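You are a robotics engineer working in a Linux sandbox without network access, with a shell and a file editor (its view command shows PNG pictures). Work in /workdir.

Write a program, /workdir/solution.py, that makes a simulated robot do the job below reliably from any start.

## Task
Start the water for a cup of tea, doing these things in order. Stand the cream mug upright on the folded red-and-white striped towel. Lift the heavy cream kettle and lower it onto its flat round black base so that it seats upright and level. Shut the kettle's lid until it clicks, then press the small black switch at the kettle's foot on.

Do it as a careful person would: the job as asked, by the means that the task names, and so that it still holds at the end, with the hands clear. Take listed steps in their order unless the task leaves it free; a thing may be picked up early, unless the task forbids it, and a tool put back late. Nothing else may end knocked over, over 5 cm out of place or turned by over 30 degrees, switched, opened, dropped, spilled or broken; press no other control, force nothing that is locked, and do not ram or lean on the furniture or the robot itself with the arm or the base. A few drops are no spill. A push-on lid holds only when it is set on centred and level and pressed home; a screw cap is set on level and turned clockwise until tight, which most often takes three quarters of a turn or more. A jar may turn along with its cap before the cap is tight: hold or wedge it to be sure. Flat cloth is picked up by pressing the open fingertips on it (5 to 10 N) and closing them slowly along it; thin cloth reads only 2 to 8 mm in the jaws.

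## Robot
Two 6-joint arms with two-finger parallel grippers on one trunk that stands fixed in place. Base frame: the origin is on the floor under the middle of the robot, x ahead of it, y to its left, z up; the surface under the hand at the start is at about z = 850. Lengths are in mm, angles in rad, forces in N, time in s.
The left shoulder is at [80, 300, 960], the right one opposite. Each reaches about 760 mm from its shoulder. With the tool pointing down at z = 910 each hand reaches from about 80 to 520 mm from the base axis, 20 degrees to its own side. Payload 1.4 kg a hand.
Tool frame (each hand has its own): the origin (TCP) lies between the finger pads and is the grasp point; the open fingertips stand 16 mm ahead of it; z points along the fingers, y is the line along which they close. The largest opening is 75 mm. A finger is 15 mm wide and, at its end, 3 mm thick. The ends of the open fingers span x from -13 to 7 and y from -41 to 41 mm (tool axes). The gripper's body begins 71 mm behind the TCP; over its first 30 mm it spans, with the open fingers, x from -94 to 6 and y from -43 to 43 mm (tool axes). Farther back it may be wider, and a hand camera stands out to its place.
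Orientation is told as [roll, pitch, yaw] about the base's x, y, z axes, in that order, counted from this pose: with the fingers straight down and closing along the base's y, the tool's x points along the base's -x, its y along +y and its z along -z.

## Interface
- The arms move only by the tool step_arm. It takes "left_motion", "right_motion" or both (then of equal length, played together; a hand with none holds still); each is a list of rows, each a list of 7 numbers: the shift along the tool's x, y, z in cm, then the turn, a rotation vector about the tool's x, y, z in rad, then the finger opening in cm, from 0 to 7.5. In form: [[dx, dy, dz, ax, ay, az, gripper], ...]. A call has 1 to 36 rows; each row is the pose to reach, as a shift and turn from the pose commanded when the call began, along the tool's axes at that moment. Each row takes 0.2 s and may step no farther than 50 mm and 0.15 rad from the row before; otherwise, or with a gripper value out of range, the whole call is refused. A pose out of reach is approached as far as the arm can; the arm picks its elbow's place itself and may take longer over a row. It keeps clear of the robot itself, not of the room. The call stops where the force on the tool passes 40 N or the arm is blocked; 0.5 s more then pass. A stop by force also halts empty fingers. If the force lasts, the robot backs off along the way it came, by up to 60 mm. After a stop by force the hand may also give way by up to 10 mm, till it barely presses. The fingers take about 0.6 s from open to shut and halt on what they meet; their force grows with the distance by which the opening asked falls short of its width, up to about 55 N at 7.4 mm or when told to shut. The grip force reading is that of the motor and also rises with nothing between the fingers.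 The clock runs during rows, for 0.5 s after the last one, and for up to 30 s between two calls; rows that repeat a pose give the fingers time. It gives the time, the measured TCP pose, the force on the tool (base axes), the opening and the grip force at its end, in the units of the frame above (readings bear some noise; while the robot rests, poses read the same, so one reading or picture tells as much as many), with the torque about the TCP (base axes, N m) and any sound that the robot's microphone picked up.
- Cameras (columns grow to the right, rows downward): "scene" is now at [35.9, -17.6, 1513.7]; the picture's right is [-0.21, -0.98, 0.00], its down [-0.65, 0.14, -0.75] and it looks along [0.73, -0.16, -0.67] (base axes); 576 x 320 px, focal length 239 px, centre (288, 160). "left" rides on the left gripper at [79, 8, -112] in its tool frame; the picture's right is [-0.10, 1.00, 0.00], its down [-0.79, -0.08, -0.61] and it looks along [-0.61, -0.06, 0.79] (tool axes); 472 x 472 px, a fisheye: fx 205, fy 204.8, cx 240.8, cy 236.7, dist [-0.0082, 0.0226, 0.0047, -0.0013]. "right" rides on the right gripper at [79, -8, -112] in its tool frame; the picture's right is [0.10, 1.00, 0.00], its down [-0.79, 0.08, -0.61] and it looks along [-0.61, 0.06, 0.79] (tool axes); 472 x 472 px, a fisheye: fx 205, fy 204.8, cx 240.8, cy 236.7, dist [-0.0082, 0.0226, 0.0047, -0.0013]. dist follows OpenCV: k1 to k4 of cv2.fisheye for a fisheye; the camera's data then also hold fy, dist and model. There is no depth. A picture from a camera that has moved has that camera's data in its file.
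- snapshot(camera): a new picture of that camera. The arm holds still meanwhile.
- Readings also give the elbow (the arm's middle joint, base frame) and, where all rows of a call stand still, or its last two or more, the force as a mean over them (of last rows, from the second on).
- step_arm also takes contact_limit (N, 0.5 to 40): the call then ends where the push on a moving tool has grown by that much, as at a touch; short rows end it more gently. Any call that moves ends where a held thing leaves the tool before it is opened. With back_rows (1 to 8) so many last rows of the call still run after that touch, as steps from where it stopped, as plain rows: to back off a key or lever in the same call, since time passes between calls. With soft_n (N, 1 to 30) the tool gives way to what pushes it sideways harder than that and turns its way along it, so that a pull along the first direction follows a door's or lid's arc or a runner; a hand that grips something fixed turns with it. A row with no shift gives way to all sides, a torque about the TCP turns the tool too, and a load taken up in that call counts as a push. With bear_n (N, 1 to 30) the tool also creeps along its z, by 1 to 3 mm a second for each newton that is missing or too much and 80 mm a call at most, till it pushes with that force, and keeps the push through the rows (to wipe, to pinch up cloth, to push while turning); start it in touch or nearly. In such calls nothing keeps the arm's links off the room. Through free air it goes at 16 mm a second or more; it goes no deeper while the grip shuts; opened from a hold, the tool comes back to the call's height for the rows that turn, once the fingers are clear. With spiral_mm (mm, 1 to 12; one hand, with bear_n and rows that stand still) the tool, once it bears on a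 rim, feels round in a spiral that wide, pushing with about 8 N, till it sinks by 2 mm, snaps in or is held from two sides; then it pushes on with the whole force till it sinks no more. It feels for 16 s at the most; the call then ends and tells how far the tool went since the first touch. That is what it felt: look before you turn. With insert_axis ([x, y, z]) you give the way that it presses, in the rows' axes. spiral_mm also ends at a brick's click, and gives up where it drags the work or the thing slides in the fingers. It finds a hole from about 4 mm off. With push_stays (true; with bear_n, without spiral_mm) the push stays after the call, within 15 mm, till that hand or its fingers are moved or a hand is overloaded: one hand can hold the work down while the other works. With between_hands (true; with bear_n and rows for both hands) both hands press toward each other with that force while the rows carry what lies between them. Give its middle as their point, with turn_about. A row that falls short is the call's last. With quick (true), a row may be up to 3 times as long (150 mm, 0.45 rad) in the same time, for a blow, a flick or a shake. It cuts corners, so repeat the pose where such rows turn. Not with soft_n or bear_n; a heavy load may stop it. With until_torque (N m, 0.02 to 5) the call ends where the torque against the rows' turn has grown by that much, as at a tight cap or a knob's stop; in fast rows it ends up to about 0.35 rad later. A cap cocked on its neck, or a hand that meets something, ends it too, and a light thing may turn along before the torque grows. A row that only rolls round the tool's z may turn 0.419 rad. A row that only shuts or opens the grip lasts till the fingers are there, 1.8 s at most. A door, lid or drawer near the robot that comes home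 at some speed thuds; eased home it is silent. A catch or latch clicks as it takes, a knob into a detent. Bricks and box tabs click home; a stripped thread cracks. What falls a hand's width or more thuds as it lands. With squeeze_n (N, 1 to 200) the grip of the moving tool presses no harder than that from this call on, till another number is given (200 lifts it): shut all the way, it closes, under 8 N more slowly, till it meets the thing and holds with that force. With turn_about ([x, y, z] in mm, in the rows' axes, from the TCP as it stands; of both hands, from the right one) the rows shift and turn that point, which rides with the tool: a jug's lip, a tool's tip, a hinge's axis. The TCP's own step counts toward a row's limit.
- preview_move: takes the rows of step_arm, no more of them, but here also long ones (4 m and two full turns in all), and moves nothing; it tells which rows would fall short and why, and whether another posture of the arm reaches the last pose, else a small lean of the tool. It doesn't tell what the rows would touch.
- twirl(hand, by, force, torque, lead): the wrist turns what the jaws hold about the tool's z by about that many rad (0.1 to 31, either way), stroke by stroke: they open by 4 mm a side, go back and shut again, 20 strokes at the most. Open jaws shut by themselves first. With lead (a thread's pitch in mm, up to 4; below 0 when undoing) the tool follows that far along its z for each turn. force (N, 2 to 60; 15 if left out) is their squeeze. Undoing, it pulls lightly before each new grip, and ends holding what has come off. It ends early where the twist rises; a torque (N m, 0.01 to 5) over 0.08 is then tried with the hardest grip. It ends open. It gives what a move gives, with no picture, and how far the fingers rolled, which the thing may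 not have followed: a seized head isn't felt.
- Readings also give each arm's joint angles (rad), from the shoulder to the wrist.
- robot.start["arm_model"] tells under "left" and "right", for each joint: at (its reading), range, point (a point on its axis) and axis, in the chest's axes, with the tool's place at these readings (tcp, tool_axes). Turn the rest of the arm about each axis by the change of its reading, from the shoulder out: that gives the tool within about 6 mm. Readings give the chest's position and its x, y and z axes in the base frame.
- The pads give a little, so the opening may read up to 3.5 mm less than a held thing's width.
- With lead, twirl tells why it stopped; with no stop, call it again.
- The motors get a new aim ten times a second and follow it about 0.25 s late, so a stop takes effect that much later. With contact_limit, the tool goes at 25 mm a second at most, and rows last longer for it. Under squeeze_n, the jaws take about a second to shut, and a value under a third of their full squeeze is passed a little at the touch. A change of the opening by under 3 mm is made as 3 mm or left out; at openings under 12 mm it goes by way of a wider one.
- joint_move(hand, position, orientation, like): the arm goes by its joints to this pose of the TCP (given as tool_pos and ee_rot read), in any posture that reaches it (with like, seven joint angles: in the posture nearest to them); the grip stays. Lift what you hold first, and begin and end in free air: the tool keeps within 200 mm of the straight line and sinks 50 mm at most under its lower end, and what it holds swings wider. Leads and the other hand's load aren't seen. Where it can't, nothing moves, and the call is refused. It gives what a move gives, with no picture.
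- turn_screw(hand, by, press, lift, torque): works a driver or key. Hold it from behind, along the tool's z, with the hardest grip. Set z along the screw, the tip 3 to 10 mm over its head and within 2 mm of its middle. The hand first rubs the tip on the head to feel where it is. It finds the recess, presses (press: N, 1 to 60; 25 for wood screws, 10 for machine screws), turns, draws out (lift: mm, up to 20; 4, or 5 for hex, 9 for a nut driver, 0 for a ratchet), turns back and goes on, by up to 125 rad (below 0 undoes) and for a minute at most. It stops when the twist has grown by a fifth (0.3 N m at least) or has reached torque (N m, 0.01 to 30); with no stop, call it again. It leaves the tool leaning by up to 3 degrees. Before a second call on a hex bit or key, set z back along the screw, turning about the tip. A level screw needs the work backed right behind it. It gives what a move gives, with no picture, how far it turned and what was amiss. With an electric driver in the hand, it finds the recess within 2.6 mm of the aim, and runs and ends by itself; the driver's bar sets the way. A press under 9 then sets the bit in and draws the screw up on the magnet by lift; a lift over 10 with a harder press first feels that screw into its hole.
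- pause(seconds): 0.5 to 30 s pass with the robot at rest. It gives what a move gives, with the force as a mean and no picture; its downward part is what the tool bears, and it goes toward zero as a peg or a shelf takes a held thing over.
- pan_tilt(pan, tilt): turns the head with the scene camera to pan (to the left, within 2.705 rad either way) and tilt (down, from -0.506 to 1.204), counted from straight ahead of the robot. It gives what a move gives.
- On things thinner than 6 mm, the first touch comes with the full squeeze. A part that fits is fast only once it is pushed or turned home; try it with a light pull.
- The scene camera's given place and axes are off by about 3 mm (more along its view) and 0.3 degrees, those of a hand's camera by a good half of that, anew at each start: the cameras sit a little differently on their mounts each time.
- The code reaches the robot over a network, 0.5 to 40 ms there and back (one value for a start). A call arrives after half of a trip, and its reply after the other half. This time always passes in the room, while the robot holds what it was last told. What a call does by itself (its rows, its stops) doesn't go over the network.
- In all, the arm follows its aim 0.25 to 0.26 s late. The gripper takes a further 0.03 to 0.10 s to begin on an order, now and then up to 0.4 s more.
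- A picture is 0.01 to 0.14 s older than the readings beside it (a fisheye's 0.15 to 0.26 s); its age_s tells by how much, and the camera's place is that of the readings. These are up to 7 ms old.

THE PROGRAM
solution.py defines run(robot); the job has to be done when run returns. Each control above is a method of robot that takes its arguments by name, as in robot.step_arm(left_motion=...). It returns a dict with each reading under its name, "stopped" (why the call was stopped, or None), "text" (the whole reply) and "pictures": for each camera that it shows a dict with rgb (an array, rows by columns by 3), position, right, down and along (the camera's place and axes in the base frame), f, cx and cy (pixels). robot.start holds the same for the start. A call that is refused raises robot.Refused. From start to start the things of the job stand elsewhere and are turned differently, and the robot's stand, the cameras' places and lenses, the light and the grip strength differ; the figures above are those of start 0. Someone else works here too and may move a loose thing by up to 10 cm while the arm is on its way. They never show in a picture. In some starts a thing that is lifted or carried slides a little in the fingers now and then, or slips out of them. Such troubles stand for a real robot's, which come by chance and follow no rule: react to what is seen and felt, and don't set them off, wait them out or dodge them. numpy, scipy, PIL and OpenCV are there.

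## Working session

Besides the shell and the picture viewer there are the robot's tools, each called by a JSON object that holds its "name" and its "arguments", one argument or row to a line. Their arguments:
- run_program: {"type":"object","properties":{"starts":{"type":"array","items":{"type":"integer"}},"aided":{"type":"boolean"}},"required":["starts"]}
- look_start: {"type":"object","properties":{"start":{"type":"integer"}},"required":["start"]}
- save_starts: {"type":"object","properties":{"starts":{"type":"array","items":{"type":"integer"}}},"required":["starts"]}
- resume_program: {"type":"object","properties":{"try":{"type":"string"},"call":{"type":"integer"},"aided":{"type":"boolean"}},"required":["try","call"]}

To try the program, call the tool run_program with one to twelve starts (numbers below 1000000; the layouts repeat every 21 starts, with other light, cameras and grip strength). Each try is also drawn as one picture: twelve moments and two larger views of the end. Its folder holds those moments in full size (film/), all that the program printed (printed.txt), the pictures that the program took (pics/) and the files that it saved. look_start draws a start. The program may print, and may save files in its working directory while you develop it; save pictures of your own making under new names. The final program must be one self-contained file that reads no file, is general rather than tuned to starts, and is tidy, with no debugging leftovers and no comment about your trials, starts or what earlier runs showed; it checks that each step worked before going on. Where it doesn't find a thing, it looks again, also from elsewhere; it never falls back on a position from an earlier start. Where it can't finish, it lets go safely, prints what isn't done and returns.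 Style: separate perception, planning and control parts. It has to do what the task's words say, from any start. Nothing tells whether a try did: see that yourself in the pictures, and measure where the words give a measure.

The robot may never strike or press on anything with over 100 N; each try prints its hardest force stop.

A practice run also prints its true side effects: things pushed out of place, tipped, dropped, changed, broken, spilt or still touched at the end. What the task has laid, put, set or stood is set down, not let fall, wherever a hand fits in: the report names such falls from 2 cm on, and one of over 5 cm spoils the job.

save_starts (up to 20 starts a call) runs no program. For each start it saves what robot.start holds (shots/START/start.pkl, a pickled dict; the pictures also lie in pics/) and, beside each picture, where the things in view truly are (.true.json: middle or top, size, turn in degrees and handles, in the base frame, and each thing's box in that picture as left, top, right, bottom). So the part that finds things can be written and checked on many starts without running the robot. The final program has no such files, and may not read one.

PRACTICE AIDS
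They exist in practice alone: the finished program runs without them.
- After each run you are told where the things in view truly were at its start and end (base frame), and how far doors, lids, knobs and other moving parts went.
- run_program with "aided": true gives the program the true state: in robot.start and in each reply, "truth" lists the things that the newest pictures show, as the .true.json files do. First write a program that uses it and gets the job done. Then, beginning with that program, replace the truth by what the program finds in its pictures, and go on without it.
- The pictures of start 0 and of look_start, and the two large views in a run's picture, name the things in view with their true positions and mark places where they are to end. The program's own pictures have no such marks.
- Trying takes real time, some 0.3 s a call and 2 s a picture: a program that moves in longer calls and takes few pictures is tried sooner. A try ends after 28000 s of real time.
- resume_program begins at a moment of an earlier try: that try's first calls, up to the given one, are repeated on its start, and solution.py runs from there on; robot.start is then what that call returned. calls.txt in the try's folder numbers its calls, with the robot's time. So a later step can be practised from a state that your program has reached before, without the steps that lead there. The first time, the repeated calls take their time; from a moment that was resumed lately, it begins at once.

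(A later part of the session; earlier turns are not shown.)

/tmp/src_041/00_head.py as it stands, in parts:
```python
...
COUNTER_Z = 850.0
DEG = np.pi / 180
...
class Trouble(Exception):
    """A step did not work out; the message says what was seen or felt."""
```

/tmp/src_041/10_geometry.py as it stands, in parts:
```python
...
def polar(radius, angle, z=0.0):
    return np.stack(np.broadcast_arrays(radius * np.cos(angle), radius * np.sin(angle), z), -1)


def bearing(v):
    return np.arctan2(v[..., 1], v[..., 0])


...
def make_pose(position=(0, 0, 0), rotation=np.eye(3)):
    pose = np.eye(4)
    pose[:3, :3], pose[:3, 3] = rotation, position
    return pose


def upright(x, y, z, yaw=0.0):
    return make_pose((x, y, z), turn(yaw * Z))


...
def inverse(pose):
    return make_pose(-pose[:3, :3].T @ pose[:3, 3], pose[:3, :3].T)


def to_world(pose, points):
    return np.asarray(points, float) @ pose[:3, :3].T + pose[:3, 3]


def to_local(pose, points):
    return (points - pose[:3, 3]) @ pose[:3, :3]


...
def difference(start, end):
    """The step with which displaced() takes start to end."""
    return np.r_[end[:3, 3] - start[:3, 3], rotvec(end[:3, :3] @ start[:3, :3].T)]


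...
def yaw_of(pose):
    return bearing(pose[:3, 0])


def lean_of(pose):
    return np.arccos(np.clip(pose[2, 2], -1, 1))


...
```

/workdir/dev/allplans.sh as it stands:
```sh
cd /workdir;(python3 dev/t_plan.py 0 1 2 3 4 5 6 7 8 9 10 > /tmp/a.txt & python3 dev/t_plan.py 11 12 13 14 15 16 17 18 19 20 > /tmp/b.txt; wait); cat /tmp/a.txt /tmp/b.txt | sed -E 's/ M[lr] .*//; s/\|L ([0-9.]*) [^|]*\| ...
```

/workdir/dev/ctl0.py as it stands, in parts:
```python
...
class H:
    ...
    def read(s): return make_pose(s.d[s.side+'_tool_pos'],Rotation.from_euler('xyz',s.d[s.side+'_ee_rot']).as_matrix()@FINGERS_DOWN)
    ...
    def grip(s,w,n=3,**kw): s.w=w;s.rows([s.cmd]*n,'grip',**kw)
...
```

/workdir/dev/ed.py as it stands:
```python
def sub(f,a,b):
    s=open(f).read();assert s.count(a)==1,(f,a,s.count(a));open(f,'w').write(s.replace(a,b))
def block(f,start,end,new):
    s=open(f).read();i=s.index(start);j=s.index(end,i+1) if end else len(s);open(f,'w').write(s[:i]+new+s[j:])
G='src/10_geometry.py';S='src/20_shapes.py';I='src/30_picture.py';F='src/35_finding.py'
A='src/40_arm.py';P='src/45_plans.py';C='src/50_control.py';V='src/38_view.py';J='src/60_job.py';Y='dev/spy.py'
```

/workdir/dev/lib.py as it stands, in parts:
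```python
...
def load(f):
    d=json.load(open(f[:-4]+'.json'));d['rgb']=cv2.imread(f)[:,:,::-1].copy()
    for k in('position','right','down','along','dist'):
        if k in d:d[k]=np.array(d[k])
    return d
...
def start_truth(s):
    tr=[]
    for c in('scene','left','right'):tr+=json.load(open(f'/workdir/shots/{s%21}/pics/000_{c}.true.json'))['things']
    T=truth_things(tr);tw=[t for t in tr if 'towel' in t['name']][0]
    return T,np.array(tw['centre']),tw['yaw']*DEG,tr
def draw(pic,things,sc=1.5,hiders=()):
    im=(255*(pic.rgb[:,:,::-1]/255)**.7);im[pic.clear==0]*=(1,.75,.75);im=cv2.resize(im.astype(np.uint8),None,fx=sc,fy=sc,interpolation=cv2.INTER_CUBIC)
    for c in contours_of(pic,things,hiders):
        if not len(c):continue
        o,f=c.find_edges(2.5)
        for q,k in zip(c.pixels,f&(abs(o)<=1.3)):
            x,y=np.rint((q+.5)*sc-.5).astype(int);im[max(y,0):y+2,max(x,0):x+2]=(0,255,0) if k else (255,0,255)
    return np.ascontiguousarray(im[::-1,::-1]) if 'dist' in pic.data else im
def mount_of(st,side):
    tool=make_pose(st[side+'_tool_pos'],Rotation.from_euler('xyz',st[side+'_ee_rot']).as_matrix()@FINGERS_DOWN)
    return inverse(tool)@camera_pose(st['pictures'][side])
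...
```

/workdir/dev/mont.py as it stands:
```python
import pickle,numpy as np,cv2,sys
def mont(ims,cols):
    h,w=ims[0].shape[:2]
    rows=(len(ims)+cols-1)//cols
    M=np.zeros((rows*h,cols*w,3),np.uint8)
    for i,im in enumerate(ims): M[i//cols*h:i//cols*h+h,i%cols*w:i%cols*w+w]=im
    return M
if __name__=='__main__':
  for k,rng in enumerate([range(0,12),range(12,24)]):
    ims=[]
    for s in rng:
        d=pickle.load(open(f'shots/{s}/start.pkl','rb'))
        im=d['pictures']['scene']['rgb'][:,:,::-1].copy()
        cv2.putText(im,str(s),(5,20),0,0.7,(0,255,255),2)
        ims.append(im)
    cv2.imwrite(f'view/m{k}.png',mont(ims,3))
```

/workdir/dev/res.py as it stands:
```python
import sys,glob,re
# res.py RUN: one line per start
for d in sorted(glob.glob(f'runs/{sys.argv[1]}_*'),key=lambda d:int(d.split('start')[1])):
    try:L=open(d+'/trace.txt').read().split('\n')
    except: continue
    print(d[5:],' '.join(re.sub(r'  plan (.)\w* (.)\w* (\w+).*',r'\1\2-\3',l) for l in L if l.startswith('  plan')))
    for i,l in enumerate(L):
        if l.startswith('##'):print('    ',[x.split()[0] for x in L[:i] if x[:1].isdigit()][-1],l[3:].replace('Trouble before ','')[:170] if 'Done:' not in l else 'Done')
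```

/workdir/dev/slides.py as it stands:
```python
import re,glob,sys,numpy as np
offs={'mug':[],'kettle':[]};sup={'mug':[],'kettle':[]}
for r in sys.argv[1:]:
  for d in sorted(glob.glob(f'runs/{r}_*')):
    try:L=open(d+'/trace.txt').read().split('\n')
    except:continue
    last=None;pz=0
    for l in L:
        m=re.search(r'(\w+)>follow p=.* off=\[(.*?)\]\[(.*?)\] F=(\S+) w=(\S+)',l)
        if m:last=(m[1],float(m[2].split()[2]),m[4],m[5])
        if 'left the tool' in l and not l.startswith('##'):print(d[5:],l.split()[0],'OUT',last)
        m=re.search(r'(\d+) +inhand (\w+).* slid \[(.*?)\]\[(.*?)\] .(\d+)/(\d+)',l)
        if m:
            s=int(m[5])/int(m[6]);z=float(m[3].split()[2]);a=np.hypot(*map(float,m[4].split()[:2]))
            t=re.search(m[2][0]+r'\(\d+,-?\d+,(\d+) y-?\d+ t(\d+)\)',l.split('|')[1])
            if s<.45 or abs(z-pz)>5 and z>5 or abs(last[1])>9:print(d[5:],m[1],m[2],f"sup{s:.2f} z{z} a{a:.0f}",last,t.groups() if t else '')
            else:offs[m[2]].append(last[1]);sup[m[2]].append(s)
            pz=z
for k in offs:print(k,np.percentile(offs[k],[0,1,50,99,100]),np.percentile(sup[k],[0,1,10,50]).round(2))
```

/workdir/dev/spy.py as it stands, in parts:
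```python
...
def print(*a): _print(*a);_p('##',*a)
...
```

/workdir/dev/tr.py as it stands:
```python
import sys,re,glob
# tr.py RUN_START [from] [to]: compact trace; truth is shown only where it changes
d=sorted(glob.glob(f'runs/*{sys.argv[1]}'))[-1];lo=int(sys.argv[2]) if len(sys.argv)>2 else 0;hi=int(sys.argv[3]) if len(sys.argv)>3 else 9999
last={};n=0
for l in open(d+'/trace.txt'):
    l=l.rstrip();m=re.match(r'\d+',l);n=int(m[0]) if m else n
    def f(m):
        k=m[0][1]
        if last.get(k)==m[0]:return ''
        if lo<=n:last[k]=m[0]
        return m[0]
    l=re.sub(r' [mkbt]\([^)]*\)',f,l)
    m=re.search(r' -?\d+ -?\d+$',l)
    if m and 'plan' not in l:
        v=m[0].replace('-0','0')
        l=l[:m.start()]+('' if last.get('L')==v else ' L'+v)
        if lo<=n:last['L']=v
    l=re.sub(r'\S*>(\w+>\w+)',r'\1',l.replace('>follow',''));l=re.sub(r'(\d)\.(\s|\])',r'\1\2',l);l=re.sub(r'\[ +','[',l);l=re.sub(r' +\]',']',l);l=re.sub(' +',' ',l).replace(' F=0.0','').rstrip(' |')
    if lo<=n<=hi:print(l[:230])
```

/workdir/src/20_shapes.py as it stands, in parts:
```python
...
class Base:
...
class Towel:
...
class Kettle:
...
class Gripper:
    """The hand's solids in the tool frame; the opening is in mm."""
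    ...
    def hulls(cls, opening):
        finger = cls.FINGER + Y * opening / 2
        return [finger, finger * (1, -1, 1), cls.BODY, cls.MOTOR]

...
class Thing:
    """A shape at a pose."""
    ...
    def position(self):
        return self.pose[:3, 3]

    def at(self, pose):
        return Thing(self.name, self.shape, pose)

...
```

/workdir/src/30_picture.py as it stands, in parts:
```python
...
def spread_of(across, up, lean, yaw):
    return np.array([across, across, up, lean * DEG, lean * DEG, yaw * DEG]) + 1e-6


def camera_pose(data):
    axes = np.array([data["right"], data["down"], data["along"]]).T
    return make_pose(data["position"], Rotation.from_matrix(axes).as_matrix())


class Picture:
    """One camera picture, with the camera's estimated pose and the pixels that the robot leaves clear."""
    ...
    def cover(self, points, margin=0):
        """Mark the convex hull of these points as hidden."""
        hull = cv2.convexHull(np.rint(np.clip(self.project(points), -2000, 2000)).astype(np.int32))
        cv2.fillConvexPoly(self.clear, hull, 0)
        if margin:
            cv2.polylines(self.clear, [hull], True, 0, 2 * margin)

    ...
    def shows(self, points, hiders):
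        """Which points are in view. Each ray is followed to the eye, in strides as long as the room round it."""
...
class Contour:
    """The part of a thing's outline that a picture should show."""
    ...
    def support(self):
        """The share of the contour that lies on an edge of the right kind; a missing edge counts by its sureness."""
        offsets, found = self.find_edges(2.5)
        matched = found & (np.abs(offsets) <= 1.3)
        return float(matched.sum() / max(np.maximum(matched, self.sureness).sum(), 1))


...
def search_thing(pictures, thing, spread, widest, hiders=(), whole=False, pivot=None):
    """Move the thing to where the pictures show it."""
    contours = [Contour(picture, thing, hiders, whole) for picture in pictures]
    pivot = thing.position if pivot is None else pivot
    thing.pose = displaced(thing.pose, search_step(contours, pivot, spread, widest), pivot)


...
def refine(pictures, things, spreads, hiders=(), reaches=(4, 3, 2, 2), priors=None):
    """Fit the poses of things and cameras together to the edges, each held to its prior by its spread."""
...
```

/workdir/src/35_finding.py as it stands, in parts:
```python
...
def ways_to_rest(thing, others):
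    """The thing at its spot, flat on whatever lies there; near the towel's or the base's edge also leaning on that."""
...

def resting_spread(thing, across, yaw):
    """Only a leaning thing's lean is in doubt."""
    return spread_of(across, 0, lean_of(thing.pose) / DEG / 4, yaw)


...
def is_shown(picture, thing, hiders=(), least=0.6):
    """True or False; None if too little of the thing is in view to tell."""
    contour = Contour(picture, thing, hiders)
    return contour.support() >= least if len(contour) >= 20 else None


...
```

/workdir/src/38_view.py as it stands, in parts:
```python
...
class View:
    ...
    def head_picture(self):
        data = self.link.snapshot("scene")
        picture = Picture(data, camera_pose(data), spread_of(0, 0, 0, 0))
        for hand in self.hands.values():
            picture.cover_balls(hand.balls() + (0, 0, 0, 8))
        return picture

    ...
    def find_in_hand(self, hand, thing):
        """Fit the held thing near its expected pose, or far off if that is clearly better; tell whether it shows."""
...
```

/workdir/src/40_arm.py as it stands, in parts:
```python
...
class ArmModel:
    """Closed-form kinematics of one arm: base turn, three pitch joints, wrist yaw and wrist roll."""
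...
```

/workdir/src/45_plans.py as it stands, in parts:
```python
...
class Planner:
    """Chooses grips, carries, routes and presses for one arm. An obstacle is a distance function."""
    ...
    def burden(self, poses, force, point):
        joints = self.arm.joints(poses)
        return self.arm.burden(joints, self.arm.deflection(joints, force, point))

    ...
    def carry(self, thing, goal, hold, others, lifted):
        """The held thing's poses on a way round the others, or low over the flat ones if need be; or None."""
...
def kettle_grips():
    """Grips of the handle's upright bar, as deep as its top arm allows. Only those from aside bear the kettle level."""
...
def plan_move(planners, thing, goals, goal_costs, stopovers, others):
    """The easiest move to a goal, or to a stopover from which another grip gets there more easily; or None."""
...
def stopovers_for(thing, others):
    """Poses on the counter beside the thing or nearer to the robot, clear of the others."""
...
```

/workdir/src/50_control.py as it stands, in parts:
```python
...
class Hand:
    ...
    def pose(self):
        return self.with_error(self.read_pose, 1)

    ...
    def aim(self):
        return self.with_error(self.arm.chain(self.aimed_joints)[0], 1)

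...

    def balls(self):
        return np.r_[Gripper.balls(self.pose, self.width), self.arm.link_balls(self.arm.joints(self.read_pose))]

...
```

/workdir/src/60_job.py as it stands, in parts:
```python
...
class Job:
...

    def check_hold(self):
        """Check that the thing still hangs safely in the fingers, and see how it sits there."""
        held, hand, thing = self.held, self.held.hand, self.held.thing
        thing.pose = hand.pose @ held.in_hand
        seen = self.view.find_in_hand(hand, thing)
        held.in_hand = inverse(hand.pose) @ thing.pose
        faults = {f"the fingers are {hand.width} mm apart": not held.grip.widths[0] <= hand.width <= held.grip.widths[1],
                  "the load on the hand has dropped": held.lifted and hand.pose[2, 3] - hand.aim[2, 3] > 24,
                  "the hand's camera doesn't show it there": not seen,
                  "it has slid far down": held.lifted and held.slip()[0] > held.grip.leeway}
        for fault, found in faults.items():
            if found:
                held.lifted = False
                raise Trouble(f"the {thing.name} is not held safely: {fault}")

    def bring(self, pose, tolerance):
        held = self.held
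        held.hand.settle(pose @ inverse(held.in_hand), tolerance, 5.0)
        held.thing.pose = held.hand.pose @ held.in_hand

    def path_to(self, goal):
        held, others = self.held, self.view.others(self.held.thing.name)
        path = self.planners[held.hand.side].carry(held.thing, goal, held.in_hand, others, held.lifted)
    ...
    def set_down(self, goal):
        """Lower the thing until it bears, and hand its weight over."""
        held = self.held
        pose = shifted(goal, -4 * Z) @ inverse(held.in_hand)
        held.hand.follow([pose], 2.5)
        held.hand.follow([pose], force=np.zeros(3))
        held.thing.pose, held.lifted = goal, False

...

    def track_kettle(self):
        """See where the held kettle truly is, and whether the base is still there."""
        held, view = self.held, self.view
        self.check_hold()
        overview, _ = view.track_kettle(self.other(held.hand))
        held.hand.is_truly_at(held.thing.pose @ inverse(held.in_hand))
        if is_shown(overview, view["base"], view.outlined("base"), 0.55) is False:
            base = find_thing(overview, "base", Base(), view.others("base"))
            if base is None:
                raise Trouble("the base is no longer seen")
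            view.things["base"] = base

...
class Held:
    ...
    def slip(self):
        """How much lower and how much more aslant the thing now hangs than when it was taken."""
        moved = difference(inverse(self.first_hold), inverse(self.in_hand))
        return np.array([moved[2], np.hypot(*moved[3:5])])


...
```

```bash
cd /workdir && python3 dev/tr.py 043_start71 90 108 | cut -c1-190; python3 dev/res.py 043 | grep -v "no hand";  python3 dev/slides.py 043; python3 dev/tr.py 043_start12 | grep -A12 "## Trouble" | cut -c1-170
```

```text
90 align right True err [1.4 0.5 -4.5][1 0.6 0.3] kettle(597,-59,850 y-87 t0.0) b32/35 k56/69 | m(486,276,867 y113 t0) k(590,-60,850 y-87 t0) b(621,-294) t(496,279) L 82 0
91 162s r3 take_hold>settle p=[618 -180 935] off=[-1.1 -0.7 1.9][0.2 0.1 0.2] w=47.7 k(594,-60,850 y-84 t0)
92 164s r6 take_hold>set_opening p=[620 -181 935] off=[0.2 -2.4 1.8][-2.1 -0.5 0.7] w=21.7 k(595,-60,849 y-83 t1)
93 inhand kettle(600,-57,850 y-83 t0.3) slid [1.8 -13 -0.5][0.3 0.1 -4.1] k48/62
94 168s r13 seat_kettle>lift p=[621 -180 941] off=[1.7 0.9 6.2][0.4 -1 0.3] F=11.2 w=21.7 k(594,-60,849 y-83 t1)
95 171s r13 seat_kettle>lift p=[624 -171 999] off=[5.1 10.5 36.7][4.4 -4.7 1] F=14.0 w=22.3 k(612,-52,848 y-92 t16) L 3 0
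96 172s r2 bring>settle p=[624 -172 997] off=[5 9.3 35.1][4.2 -4.5 0.9] F=12.0 w=22.3
97 173s r2 bring>settle p=[626 -173 997] off=[7.3 9.1 34.9][3.3 -5.4 1.2] F=10.0 w=22.3 k(614,-52,847 y-91 t15)
98 174s r2 bring>settle p=[627 -173 994] off=[7.8 8.8 32.6][3.1 -5.4 1] F=8.0 w=22.3 k(615,-52,847 y-91 t15)
99 175s r2 bring>settle p=[627 -174 993] off=[8.1 7.3 31][3 -5.1 0.9] F=6.0 w=22.0 k(615,-53,847 y-91 t15)
100 inhand kettle(614,-46,914 y-82 t5.9) slid [0 0 0][-0 -0 0] k3/62
## Trouble before the kettle sits on its base: the kettle is not held safely: the load on the hand has dropped.
101 177s r6 let_go>give_way p=[627 -173 994] off=[-0.5 1 1][-0.2 -0.2 0.7] w=22.0 k(614,-53,847 y-91 t14)
102 179s r6 let_go>set_opening p=[626 -177 992] off=[-1 -2.5 -1.3][-0.2 0.6 0] w=48.0 k(595,-78,850 y-29 t0)
103 182s r15 let_go>withdraw p=[550 -200 1008] off=[0.3 -0.1 2.9][0.1 -0.5 -0.1] w=48.0
104 184s r8 let_go>withdraw p=[463 -226 1045] off=[-0.8 -0.2 3.5][0.3 -0.5 -0.1] w=48.0
105 190s l26 rest>travel p=[273 512 1068] off=[0.5 0.3 -1.9][-0.7 0.4 -0.5] w=74.7
106 194s r16 rest>travel p=[273 -513 1068] off=[1.1 -0.9 -2.2][0.3 0.2 0.3] w=48.0
107 survey towel(490,280,850 y60 t0.0) base(628,-293,850 y0 t0.0) mug(494,279,867 y116 t0.0) kettle(602,-77,850 y-29 t0.0) b62/62 m61/68 k111/130
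## Trouble before the kettle sits on its base: no hand can take the kettle to the base.
108 survey towel(490,280,850 y60 t0.0) base(628,-293,850 y0 t0.0) mug(494,279,867 y116 t0.0) kettle(602,-77,850 y-29 t0.0) b62/62 m62/68 k111/130
## Trouble before the kettle sits on its base: no hand can take the kettle to the base.
043_start4 ml-lift kl-slide kr-lift
     160 Done
043_start12 mr-lift ml-lift kr-slide kr-lift kr-slide kr-lift
     119 the kettle sits on its base: the right arm was stopped: stopped in row 7 (right hand): the held thing left the tool; the commanded pose is now the measured one.
     244 Done
043_start47 ml-lift kr-slide kr-lift
     175 Done
043_start71 ml-lift kr-slide kr-lift
     100 the kettle sits on its base: the kettle is not held safely: the load on the hand has dropped.
     113 Not done: the kettle sits on its base; the lid is shut; the switch is on.
043_start12 119 OUT ('carry', 151.8, '13.5', '0.0')
043_start71 100 kettle sup0.05 z0.0 a0 ('settle', 31.0, '6.0', '22.0') ('847', '15')
mug [-3.2   -3.012  0.2    3.959  4.1  ] [0.54 0.54 0.63 0.75]
kettle [-4.4   -4.112  0.6    3.968  4.4  ] [0.64 0.65 0.7  0.77]
## Trouble before the kettle sits on its base: the right arm was stopped: stopped in row 7 (right hand): the held thing left the tool; the commanded pose is now the measu
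120 202s r2 let_go>give_way p=[682 -327 1117] off=[0.1 0.1 -0.6][-0 0.2 -0.1] w=0.0
121 204s r6 let_go>set_opening p=[682 -326 1117] off=[0.1 0.6 -0.2][0 -0 0.1] w=47.9
122 208s r20 let_go>withdraw p=[603 -336 1131] off=[-0.1 1.1 -0.8][0.1 0.2 0.2] w=47.9
123 210s r8 let_go>withdraw p=[514 -349 1166] off=[-0.3 0.4 -1.7][0 0.3 -0.2] w=47.9
125 217s l26 rest>travel p=[270 515 1070] off=[-2 2.3 0.3][-0.2 0.7 0.5] w=74.9
126 220s r14 rest>travel p=[270 -511 1069] off=[-2 1.4 -1.5][0.1 0.2 -0.3] w=47.9
127 survey towel(602,132,850 y52 t0.0) base(655,-441,850 y0 t0.0) mug(601,146,867 y124 t0.0) kettle(677,-205,850 y-63 t0.0) b62/62 m63/68 k163/173
 plan kettle right slide tilt 70 phi -100 goal [640 -165 850] -83 burden [0.94, 0.82]
128 229s r16 approach>travel p=[568 -366 980] off=[-1.5 -1.2 -3.1][0.1 0.4 -0.4] w=47.9
129 align right True err [7.3 -6 -5.1][0.8 1.4 0.5] kettle(677,-205,850 y-63 t0.0) b31/44 m24/39 k118/138
130 232s r11 approach>settle p=[657 -341 949] off=[1.3 -0.9 2.1][-0 -0.1 -0.2] w=47.9
131 align right True err [6.1 -7.9 -6.2][0.6 1.2 1.5] kettle(674,-205,850 y-63 t0.0) b19/26 m8/21 k103/131
```

```bash
cd /workdir && for f in $(grep -l "F=1[0-9].* w=0.0 stopped" runs/*/trace.txt); do echo $f; grep -B2 -A6 "F=1[0-9].* w=0.0 stopped" $f | grep -o "^[0-9]* \| p=\[[^]]*\]\| k([^)]*)\| b([^)]*)" | tr -d '\n' | sed -E 's/([0-9]+)  /\n\1 /g' | awk 'NR==2||NR==4||NR==8'; done; python3 - <<'E'
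import sys;sys.path.insert(0,'dev')
from lib import *
st=pickle.load(open('shots/0/start.pkl','rb'));A=ArmModel(st,'right');print(A.foot,A.offset,A.upper,A.fore,A.link,A.hub,np.degrees(A.ranges).tolist())
E
```

```text
runs/037_start12/trace.txt
119 p=[ 663. -365.  960.] k(651,-233,875 y-89 t1) b(649,-434)
121 p=[ 669. -404. 1126.] k(677,-279,843 y-68 t11) b(649,-434) 
125 p=[ 537. -407. 1189.] k(676,-279,843 y-68 t11) b(649,-434)
runs/037_start13/trace.txt
158 p=[ 603. -166.  963.] k(547,-52,881 y-67 t0) b(695,-185)
160 p=[ 641. -172. 1082.] k(589,-77,850 y-39 t0) b(712,-193) 
164 p=[ 512. -221. 1147.] k(589,-77,850 y-39 t0) b(712,-193)
runs/038_start4/trace.txt
141 k(582,71,867 y-61 t1) b(664,-83)
144 p=[ 656.  -58. 1158.] k(617,61,843 y-45 t11) b(664,-84) 
148 p=[ 547. -127. 1226.] k(617,61,843 y-45 t11) b(664,-84)
runs/043_start12/trace.txt
116 k(648,-176,864 y-84 t1) b(649,-434)
119 p=[ 672. -330. 1108.] k(671,-201,850 y-63 t0) b(649,-434) 
123 p=[ 514. -349. 1166.] k(671,-201,850 y-63 t0) b(649,-434)
[  59.8 -299.8  960.1] 20.000249998437518 263.9936741666361 252.26004439863246 73.96872593263078 [ -44.     0.  -166.3] [[-148.00015510244782, 173.00002257739104], [-88.00001479634801, 118.0000849493979], [27.74329061728716, 175.00021824019274], [-88.00001479634801, 88.00001479634801], [-87.9998043371983, 88.00022525549772], [-118.0000849493979, 118.0000849493979]]
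```

```bash
cd /workdir && cat > dev/t_drop.py <<'E'
from lib import *
rng=np.random.default_rng(1);N=int(sys.argv[1]);fails=[]
def setup(s):
    st=pickle.load(open(f'shots/{s}/start.pkl','rb'));T,tw,ty,tr=start_truth(s)
    P={k:Planner(ArmModel(st,k)) for k in('left','right')};m,k,b=T['mug'],T['kettle'],T['base'];towel=Thing('towel',Towel(),upright(*tw[:2],850,ty))
    x0=m.position[0]-65;m=m.at(upright(*tw[:2],867,yaw_of(m.pose)+.5));O=[m,b,towel]
    goals=[upright(*b.position[:2],867,y) for y in np.arange(-255,-44,15)*DEG]
    ex=[sum(min((f(p,k.at(g),[t.distance for t in O]) or [np.inf])[0] for p in P.values()) for f in(Planner.lid_push,Planner.switch_press))/2 for g in goals]
    def solve(k):
        o=''
        for i in range(5):
            S=stopovers_for(k,O);r=plan_move(P,k,goals,ex,S[S[:,0,3]-98>x0],O)
            if not r:return o+'X',None,None
            o+=r.side[0].upper() if r.lifted else r.side[0]
            if r.lifted:
                G=r.grip.stations[-1];bu=P[r.side].burden(k.pose@G,14*Z,to_local(G,Kettle.MASS_CENTRE))
                return o+('!' if bu>1.0 else ''),k,r
            k=k.at(r.goal)
        return o+'X',None,None
    return P,k,O,solve
if __name__=='__main__':
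  for s in map(int,sys.argv[2:]):
    rng=np.random.default_rng(s)
    P,k,O,solve=setup(s);o,k1,r=solve(k);G=r.grip.stations[-1];way=P[r.side].carry(k1,r.goal,inverse(G),O,True);out=f'#{s} {o}:'
    for i in range(N):
        p=way[max(0,rng.integers(-5,22))];f=(p@G)[:3,2];sg=np.sign(G[1,2]);dy=10+55*i/(N-1)
        pos=p[:3,3]+polar(30,bearing(f))+rng.normal(size=3)*10
        q=ways_to_rest(k.at(upright(*pos[:2],850,yaw_of(p)+sg*dy*DEG)),O)[-1]
        o=solve(q)[0];out+=' '+o
        if o[-1] in 'X!':out+=f"({q.position[0]:.0f},{q.position[1]:.0f} y{yaw_of(q.pose)/DEG:.0f} t{lean_of(q.pose)/DEG:.0f} d{np.linalg.norm((q.position-O[1].position)[:2]):.0f})"
    print(out,flush=True)
E
cat > dev/drops.sh <<'E'
cd /workdir;export OMP_NUM_THREADS=1 OPENBLAS_NUM_THREADS=1;(python3 dev/t_drop.py 8 0 1 2 3 4 5 6 7 8 9 10 > /tmp/a.txt 2>&1 & python3 dev/t_drop.py 8 11 12 13 14 15 16 17 18 19 20 > /tmp/b.txt 2>&1; wait); cat /tmp/a.txt /tmp/b.txt; echo X $(cat /tmp/a.txt /tmp/b.txt | grep -o X | wc -l) heavy $(cat /tmp/a.txt /tmp/b.txt | grep -o '!' | wc -l)
E
time sh dev/drops.sh
```

```text
#0 R: R rR R!(729,-372 y-77 t4 d24) X(723,-296 y-62 t15 d93) X(717,-291 y-55 t14 d98) X(727,-263 y-47 t11 d127) X(689,-97 y-28 t0 d292) X(697,-108 y-20 t0 d281)
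#1 lR: lL rL lR rrR rR X(618,112 y-35 t0 d189) X(623,147 y-26 t0 d219) X(602,120 y-19 t0 d205)
#2 rR: R rR R X(682,-94 y-60 t0 d254) R X(679,-162 y-47 t0 d187) X(676,-191 y-41 t9 d158) X(683,-154 y-33 t0 d196)
#3 rR: R R R R rR R X(640,-177 y-39 t0 d179) X(707,-316 y-39 t4 d44)
#4 lR: rL R rR X(580,138 y-29 t0 d237) X(699,-67 y-32 t4 d39) X(673,-57 y-24 t4 d28) X(600,82 y-9 t0 d177) X(653,-39 y-8 t4 d45)
#5 rR: R R R R R X(688,-101 y-37 t4 d24) X(694,-102 y-29 t4 d22) X(591,-23 y-8 t10 d146)
#6 R: R R R rR rR rR X(663,-209 y-45 t0 d205) X(644,-178 y-34 t0 d234)
#7 rR: R R X(677,-235 y-63 t0 d183) R X(689,-230 y-47 t0 d189) X(663,-242 y-40 t0 d175) X(670,-335 y-41 t4 d82) X(679,-157 y-16 t0 d260)
#8 rR: R X(624,-84 y-61 t0 d210) X(657,-89 y-56 t0 d208) X(647,-94 y-48 t0 d202) R R X(632,-141 y-29 t9 d154) X(643,-52 y-10 t0 d243)
#9 lR: R R R R!(697,-81 y-53 t4 d56) X(615,67 y-34 t0 d207) X(686,-83 y-39 t4 d51) X(618,52 y-22 t0 d192) X(666,-45 y-20 t4 d87)
#10 rrR: R!(743,-123 y-86 t4 d53) R!(784,-137 y-83 t4 d18) rR X(757,-128 y-64 t4 d39) X(768,-130 y-59 t4 d30) X(763,-120 y-49 t4 d41) X(692,-76 y-32 t12 d122) X(753,-133 y-34 t4 d39)
#11 lR: rR R rR rR X(694,-66 y-43 t4 d66) X(576,101 y-19 t0 d262) X(581,88 y-11 t0 d248) X(569,90 y-3 t0 d255)
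#12 rR: R rR R X(678,-182 y-52 t0 d253) X(692,-201 y-48 t0 d237) X(674,-226 y-41 t0 d209) X(671,-315 y-39 t12 d121) X(672,-397 y-37 t4 d43)
#13 rrR: R R R R rR X(690,-132 y-35 t4 d53) X(604,-22 y-19 t0 d186) X(629,-78 y-13 t11 d126)
#14 rR: R R R R R!(722,-210 y-61 t4 d48) rR X(660,-83 y-41 t0 d184) X(730,-215 y-38 t4 d45)
#15 R: R R R rR R rR X(673,-168 y-37 t0 d263) X(707,-363 y-49 t4 d75)
#16 R: R R rR R X(676,-28 y-53 t0 d210) rR X(671,-50 y-38 t0 d188) X(669,-42 y-30 t0 d196)
#17 rR: R R rR X(702,-117 y-49 t4 d80) X(647,-4 y-36 t0 d203) X(627,43 y-24 t0 d254) X(642,-24 y-20 t0 d187) X(670,-80 y-15 t11 d124)
#18 lR: R X(624,-25 y-69 t0 d213) R R R R R R
#19 rR: R R rR rR X(725,-286 y-58 t4 d32) X(701,-227 y-45 t4 d86) X(703,-247 y-38 t4 d65) X(642,-120 y-14 t0 d202)
#20 rR: R X(697,-268 y-72 t0 d242) R R X(688,-234 y-46 t0 d272) X(692,-243 y-38 t0 d265) X(680,-263 y-33 t0 d243) X(649,-379 y-37 t12 d122)
X 77 heavy 5
real	0m52.894s
user	1m36.522s
sys	0m5.036s
```

```bash
cd /workdir && grep -h "plan kettle right lift" runs/041_start47/trace.txt runs/042_start71/trace.txt runs/043_start71/trace.txt; ls runs/043_start71/pics | sed -n '60,64p'; cat > dev/t_hook.py <<'E'
from lib import *
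cases=[('041_start47',70,[110,112,114]),('042_start71',88,[105,107,109,114,121,128]),('043_start71',88,[100])]
ims=[]
def pics_of(run):
    n=[int(l.split()[0]) for l in open(f'runs/{run}/calls.txt') if 'snapshot' in l]
    fs=sorted(f for f in glob.glob(f'runs/{run}/pics/*.png') if '/000_' not in f)
    return dict(zip(n,fs))
st=pickle.load(open('shots/0/start.pkl','rb'));M=mount_of(st,'right')
for run,phi,ns in cases:
    Pz=pics_of(run)
    pl=[l for l in open(f'runs/{run}/trace.txt') if 'plan kettle right lift' in l][0].split();tilt,phi=int(pl[5]),int(pl[7])
    g=min(kettle_grips(),key=lambda g:abs(bearing(-g.stations[2][:3,2])/DEG-phi)+abs(np.degrees(np.arccos(-g.stations[2][2,2]))-tilt)+min(g.lift_cost,99)/100)
    for n in ns:
        d=load(Pz[n]);cam=camera_pose(d);hp=cam@inverse(M);pic=Picture(d,cam,spread_of(0,0,0,0),hp[:3,3])
        for h in Gripper.hulls(22):pic.cover(to_world(hp,h),4)
        exp=hp@inverse(g.stations[2]);o=f'{run} {n} '
        for down,sp,passes in((42,(8,8,10,14),1),(42,(8,8,10,14),2),(42,(7,9,7,9),2),(42,(7,9,7,9),3),(20,(7,9,7,9),3)):
            t0=time.time();fit=Thing('kettle',Kettle(),exp@make_pose(-down*Z));spread=spread_of(*sp)
            for k in range(passes):
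                search_thing([pic],fit,spread,16.,pivot=hp[:3,3]);refine([pic],[fit],[spread])
            mv=difference(g.stations[2],inverse(fit.pose)@hp)
            o+=f"| {Contour(pic,fit).support():.2f} z{mv[2]:.0f} t{lean_of(fit.pose)/DEG:.0f} y{yaw_of(fit.pose)/DEG:.0f} "
            if passes==3 and down==42:ims.append(draw(pic,[fit],.6))
        print(o,f'{time.time()-t0:.1f}s')
cv2.imwrite('view/v.png',mont(ims,5))
E
python3 dev/t_hook.py
```

```text
  plan kettle right lift tilt 70 phi -88 goal [ 690. -118.  867.] -90 burden [0.82, 0.92]
  plan kettle right lift tilt 70 phi -78 goal [ 628. -293.  867.] -105 burden [0.78, 0.76]
  plan kettle right lift tilt 70 phi -78 goal [ 628. -293.  867.] -105 burden [0.78, 0.76]
103_left.png
105_right.json
105_right.png
109_right.json
109_right.png
041_start47 110 | 0.62 z56 t11 y-65 | 0.71 z49 t12 y-55 | 0.57 z56 t7 y-65 | 0.71 z48 t11 y-55 | 0.58 z51 t3 y-71  0.2s
041_start47 112 | 0.78 z54 t6 y-76 | 0.74 z54 t6 y-76 | 0.65 z51 t4 y-80 | 0.63 z51 t4 y-80 | 0.74 z54 t6 y-76  0.1s
041_start47 114 | 0.78 z49 t9 y-87 | 0.75 z48 t7 y-87 | 0.75 z49 t8 y-87 | 0.70 z46 t4 y-86 | 0.45 z40 t5 y-109  0.1s
042_start71 105 | 0.75 z40 t10 y-103 | 0.75 z40 t10 y-103 | 0.75 z40 t10 y-103 | 0.75 z40 t10 y-103 | 0.73 z40 t10 y-103  0.2s
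042_start71 107 | 0.74 z39 t11 y-106 | 0.74 z39 t11 y-106 | 0.74 z39 t11 y-106 | 0.74 z39 t11 y-106 | 0.74 z39 t11 y-106  0.2s
042_start71 109 | 0.37 z36 t27 y-127 | 0.31 z34 t31 y-137 | 0.34 z41 t27 y-127 | 0.36 z48 t32 y-120 | 0.30 z35 t30 y-136  0.2s
042_start71 114 | 0.33 z43 t27 y-126 | 0.35 z43 t36 y-129 | 0.43 z51 t28 y-128 | 0.38 z55 t40 y-124 | 0.34 z45 t23 y-124  0.2s
042_start71 121 | 0.36 z40 t35 y-121 | 0.47 z49 t42 y-118 | 0.36 z44 t32 y-120 | 0.41 z41 t38 y-121 | 0.35 z5 t53 y-116  0.2s
042_start71 128 | 0.28 z48 t38 y-110 | 0.33 z55 t38 y-122 | 0.39 z52 t40 y-124 | 0.37 z59 t47 y-121 | 0.43 z47 t51 y-121  0.2s
043_start71 100 | 0.63 z42 t14 y-93 | 0.63 z42 t14 y-92 | 0.45 z53 t17 y-79 | 0.40 z53 t10 y-86 | 0.43 z39 t4 y-95  0.2s
```

```bash
cd /workdir && python3 - <<'E'
exec(open('dev/ed.py').read())
sub(V,'    def track_kettle(','''    def find_aslant(self, hand, thing):
        """Fit a thing that hangs anyhow in the fingers, with its foot on something; tell whether it shows."""
        picture, others = self.head_picture(), self.others(thing.name)
        thing.pose = upright(*thing.position[:2], COUNTER_Z + Base.HEIGHT, yaw_of(thing.pose))
        for spread in (spread_of(6, 10, 9, 12), spread_of(3, 4, 3, 5)):
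            search_thing([picture], thing, spread, 5.0, others, pivot=hand.pose[:3, 3])
        return is_shown(picture, thing, others)

    def track_kettle(''')
block(J,'    def check_hold(','    def bring(','''    def check_hold(self):
        """Check that the thing is still safe in the fingers, and see how it sits there."""
        held, hand, thing = self.held, self.held.hand, self.held.thing
        thing.pose = hand.pose @ held.in_hand
        if not held.grip.widths[0] <= hand.width <= held.grip.widths[1]:
            held.lifted = False
            raise Trouble(f"the fingers are {hand.width} mm apart, so they don't hold the {thing.name}")
        seen = self.view.find_in_hand(hand, thing)
        held.in_hand = inverse(hand.pose) @ thing.pose
        if held.lifted and (not seen or hand.has_lost_load() or held.slip()[0] > held.grip.leeway):
            self.ease_down()
            raise Trouble(f"the {thing.name} no longer hangs in the fingers as it was taken")

    def ease_down(self):
        """A thing that has slid far in the fingers stands aslant, and would tumble if let go: right it first."""
        held, thing = self.held, self.held.thing
        held.lifted = False
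        if self.view.find_aslant(held.hand, thing):
            held.in_hand = inverse(held.hand.pose) @ thing.pose
            self.set_down(resting_pose(thing, self.view.others(thing.name)))

''')
sub(C,'''    def balls(self):''','''    def has_lost_load(self):
        """The soft arm springs up when its load bears on something else."""
        return self.pose[2, 3] - self.aim[2, 3] > 24

    def balls(self):''')
sub(F,'''def resting_spread(''','''def resting_pose(thing, others):
    return ways_to_rest(thing, others)[-1].pose


def resting_spread(''')
E
cat > dev/t_hook2.py <<'E'
from lib import *
for f,pos,yaw,hp,true in(('115',(628,-280),-104,(592,-405,1032),'627+7,-287 y-114 t21'),('115',(618,-265),-95,(592,-405,1032),'same'),('122',(633,-298),-95,(600,-415,1017),'634+7,-309 y-104 t11')):
    fs=sorted(glob.glob('runs/042_start71/pics/*_scene.png'));fn=[x for x in fs if f in x.split('/')[-1]]
    n=[int(l.split()[0]) for l in open('runs/042_start71/calls.txt') if 'snapshot' in l];fs=sorted(x for x in glob.glob('runs/042_start71/pics/*.png') if '/000_' not in x)
    d=load(dict(zip(n,fs))[int(f)]);pic=Picture(d,camera_pose(d),spread_of(0,0,0,0))
    k=Thing('kettle',Kettle(),upright(*pos,873,yaw*DEG));O=[Thing('base',Base(),upright(630,-297,850))]
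    for sp in (spread_of(6, 10, 9, 12), spread_of(3, 4, 3, 5)):
        search_thing([pic],k,sp,5.,O,pivot=np.array(hp,float));print(k.position,round(yaw_of(k.pose)/DEG),round(lean_of(k.pose)/DEG),k.pose[:3,2]*57,round(Contour(pic,k,O).support(),2),true)
E
python3 dev/t_hook2.py
```

```text
[ 589.9 -271.4  903.3] -111 20 [19.3 -3.8 53.5] 0.76 627+7,-287 y-114 t21
[ 591.8 -276.8  899.2] -114 21 [20.1 -2.9 53.3] 0.83 627+7,-287 y-114 t21
[ 588.5 -271.5  902.4] -109 22 [20.8 -3.9 52.9] 0.7 same
[ 595.4 -278.6  897. ] -113 20 [19.5 -2.6 53.5] 0.84 same
[ 619.6 -299.8  884. ] -103 10 [ 9.8 -2.7 56.1] 0.88 634+7,-309 y-104 t11
[ 621.1 -300.3  882.5] -103 10 [ 9.2 -2.6 56.2] 0.89 634+7,-309 y-104 t11
```

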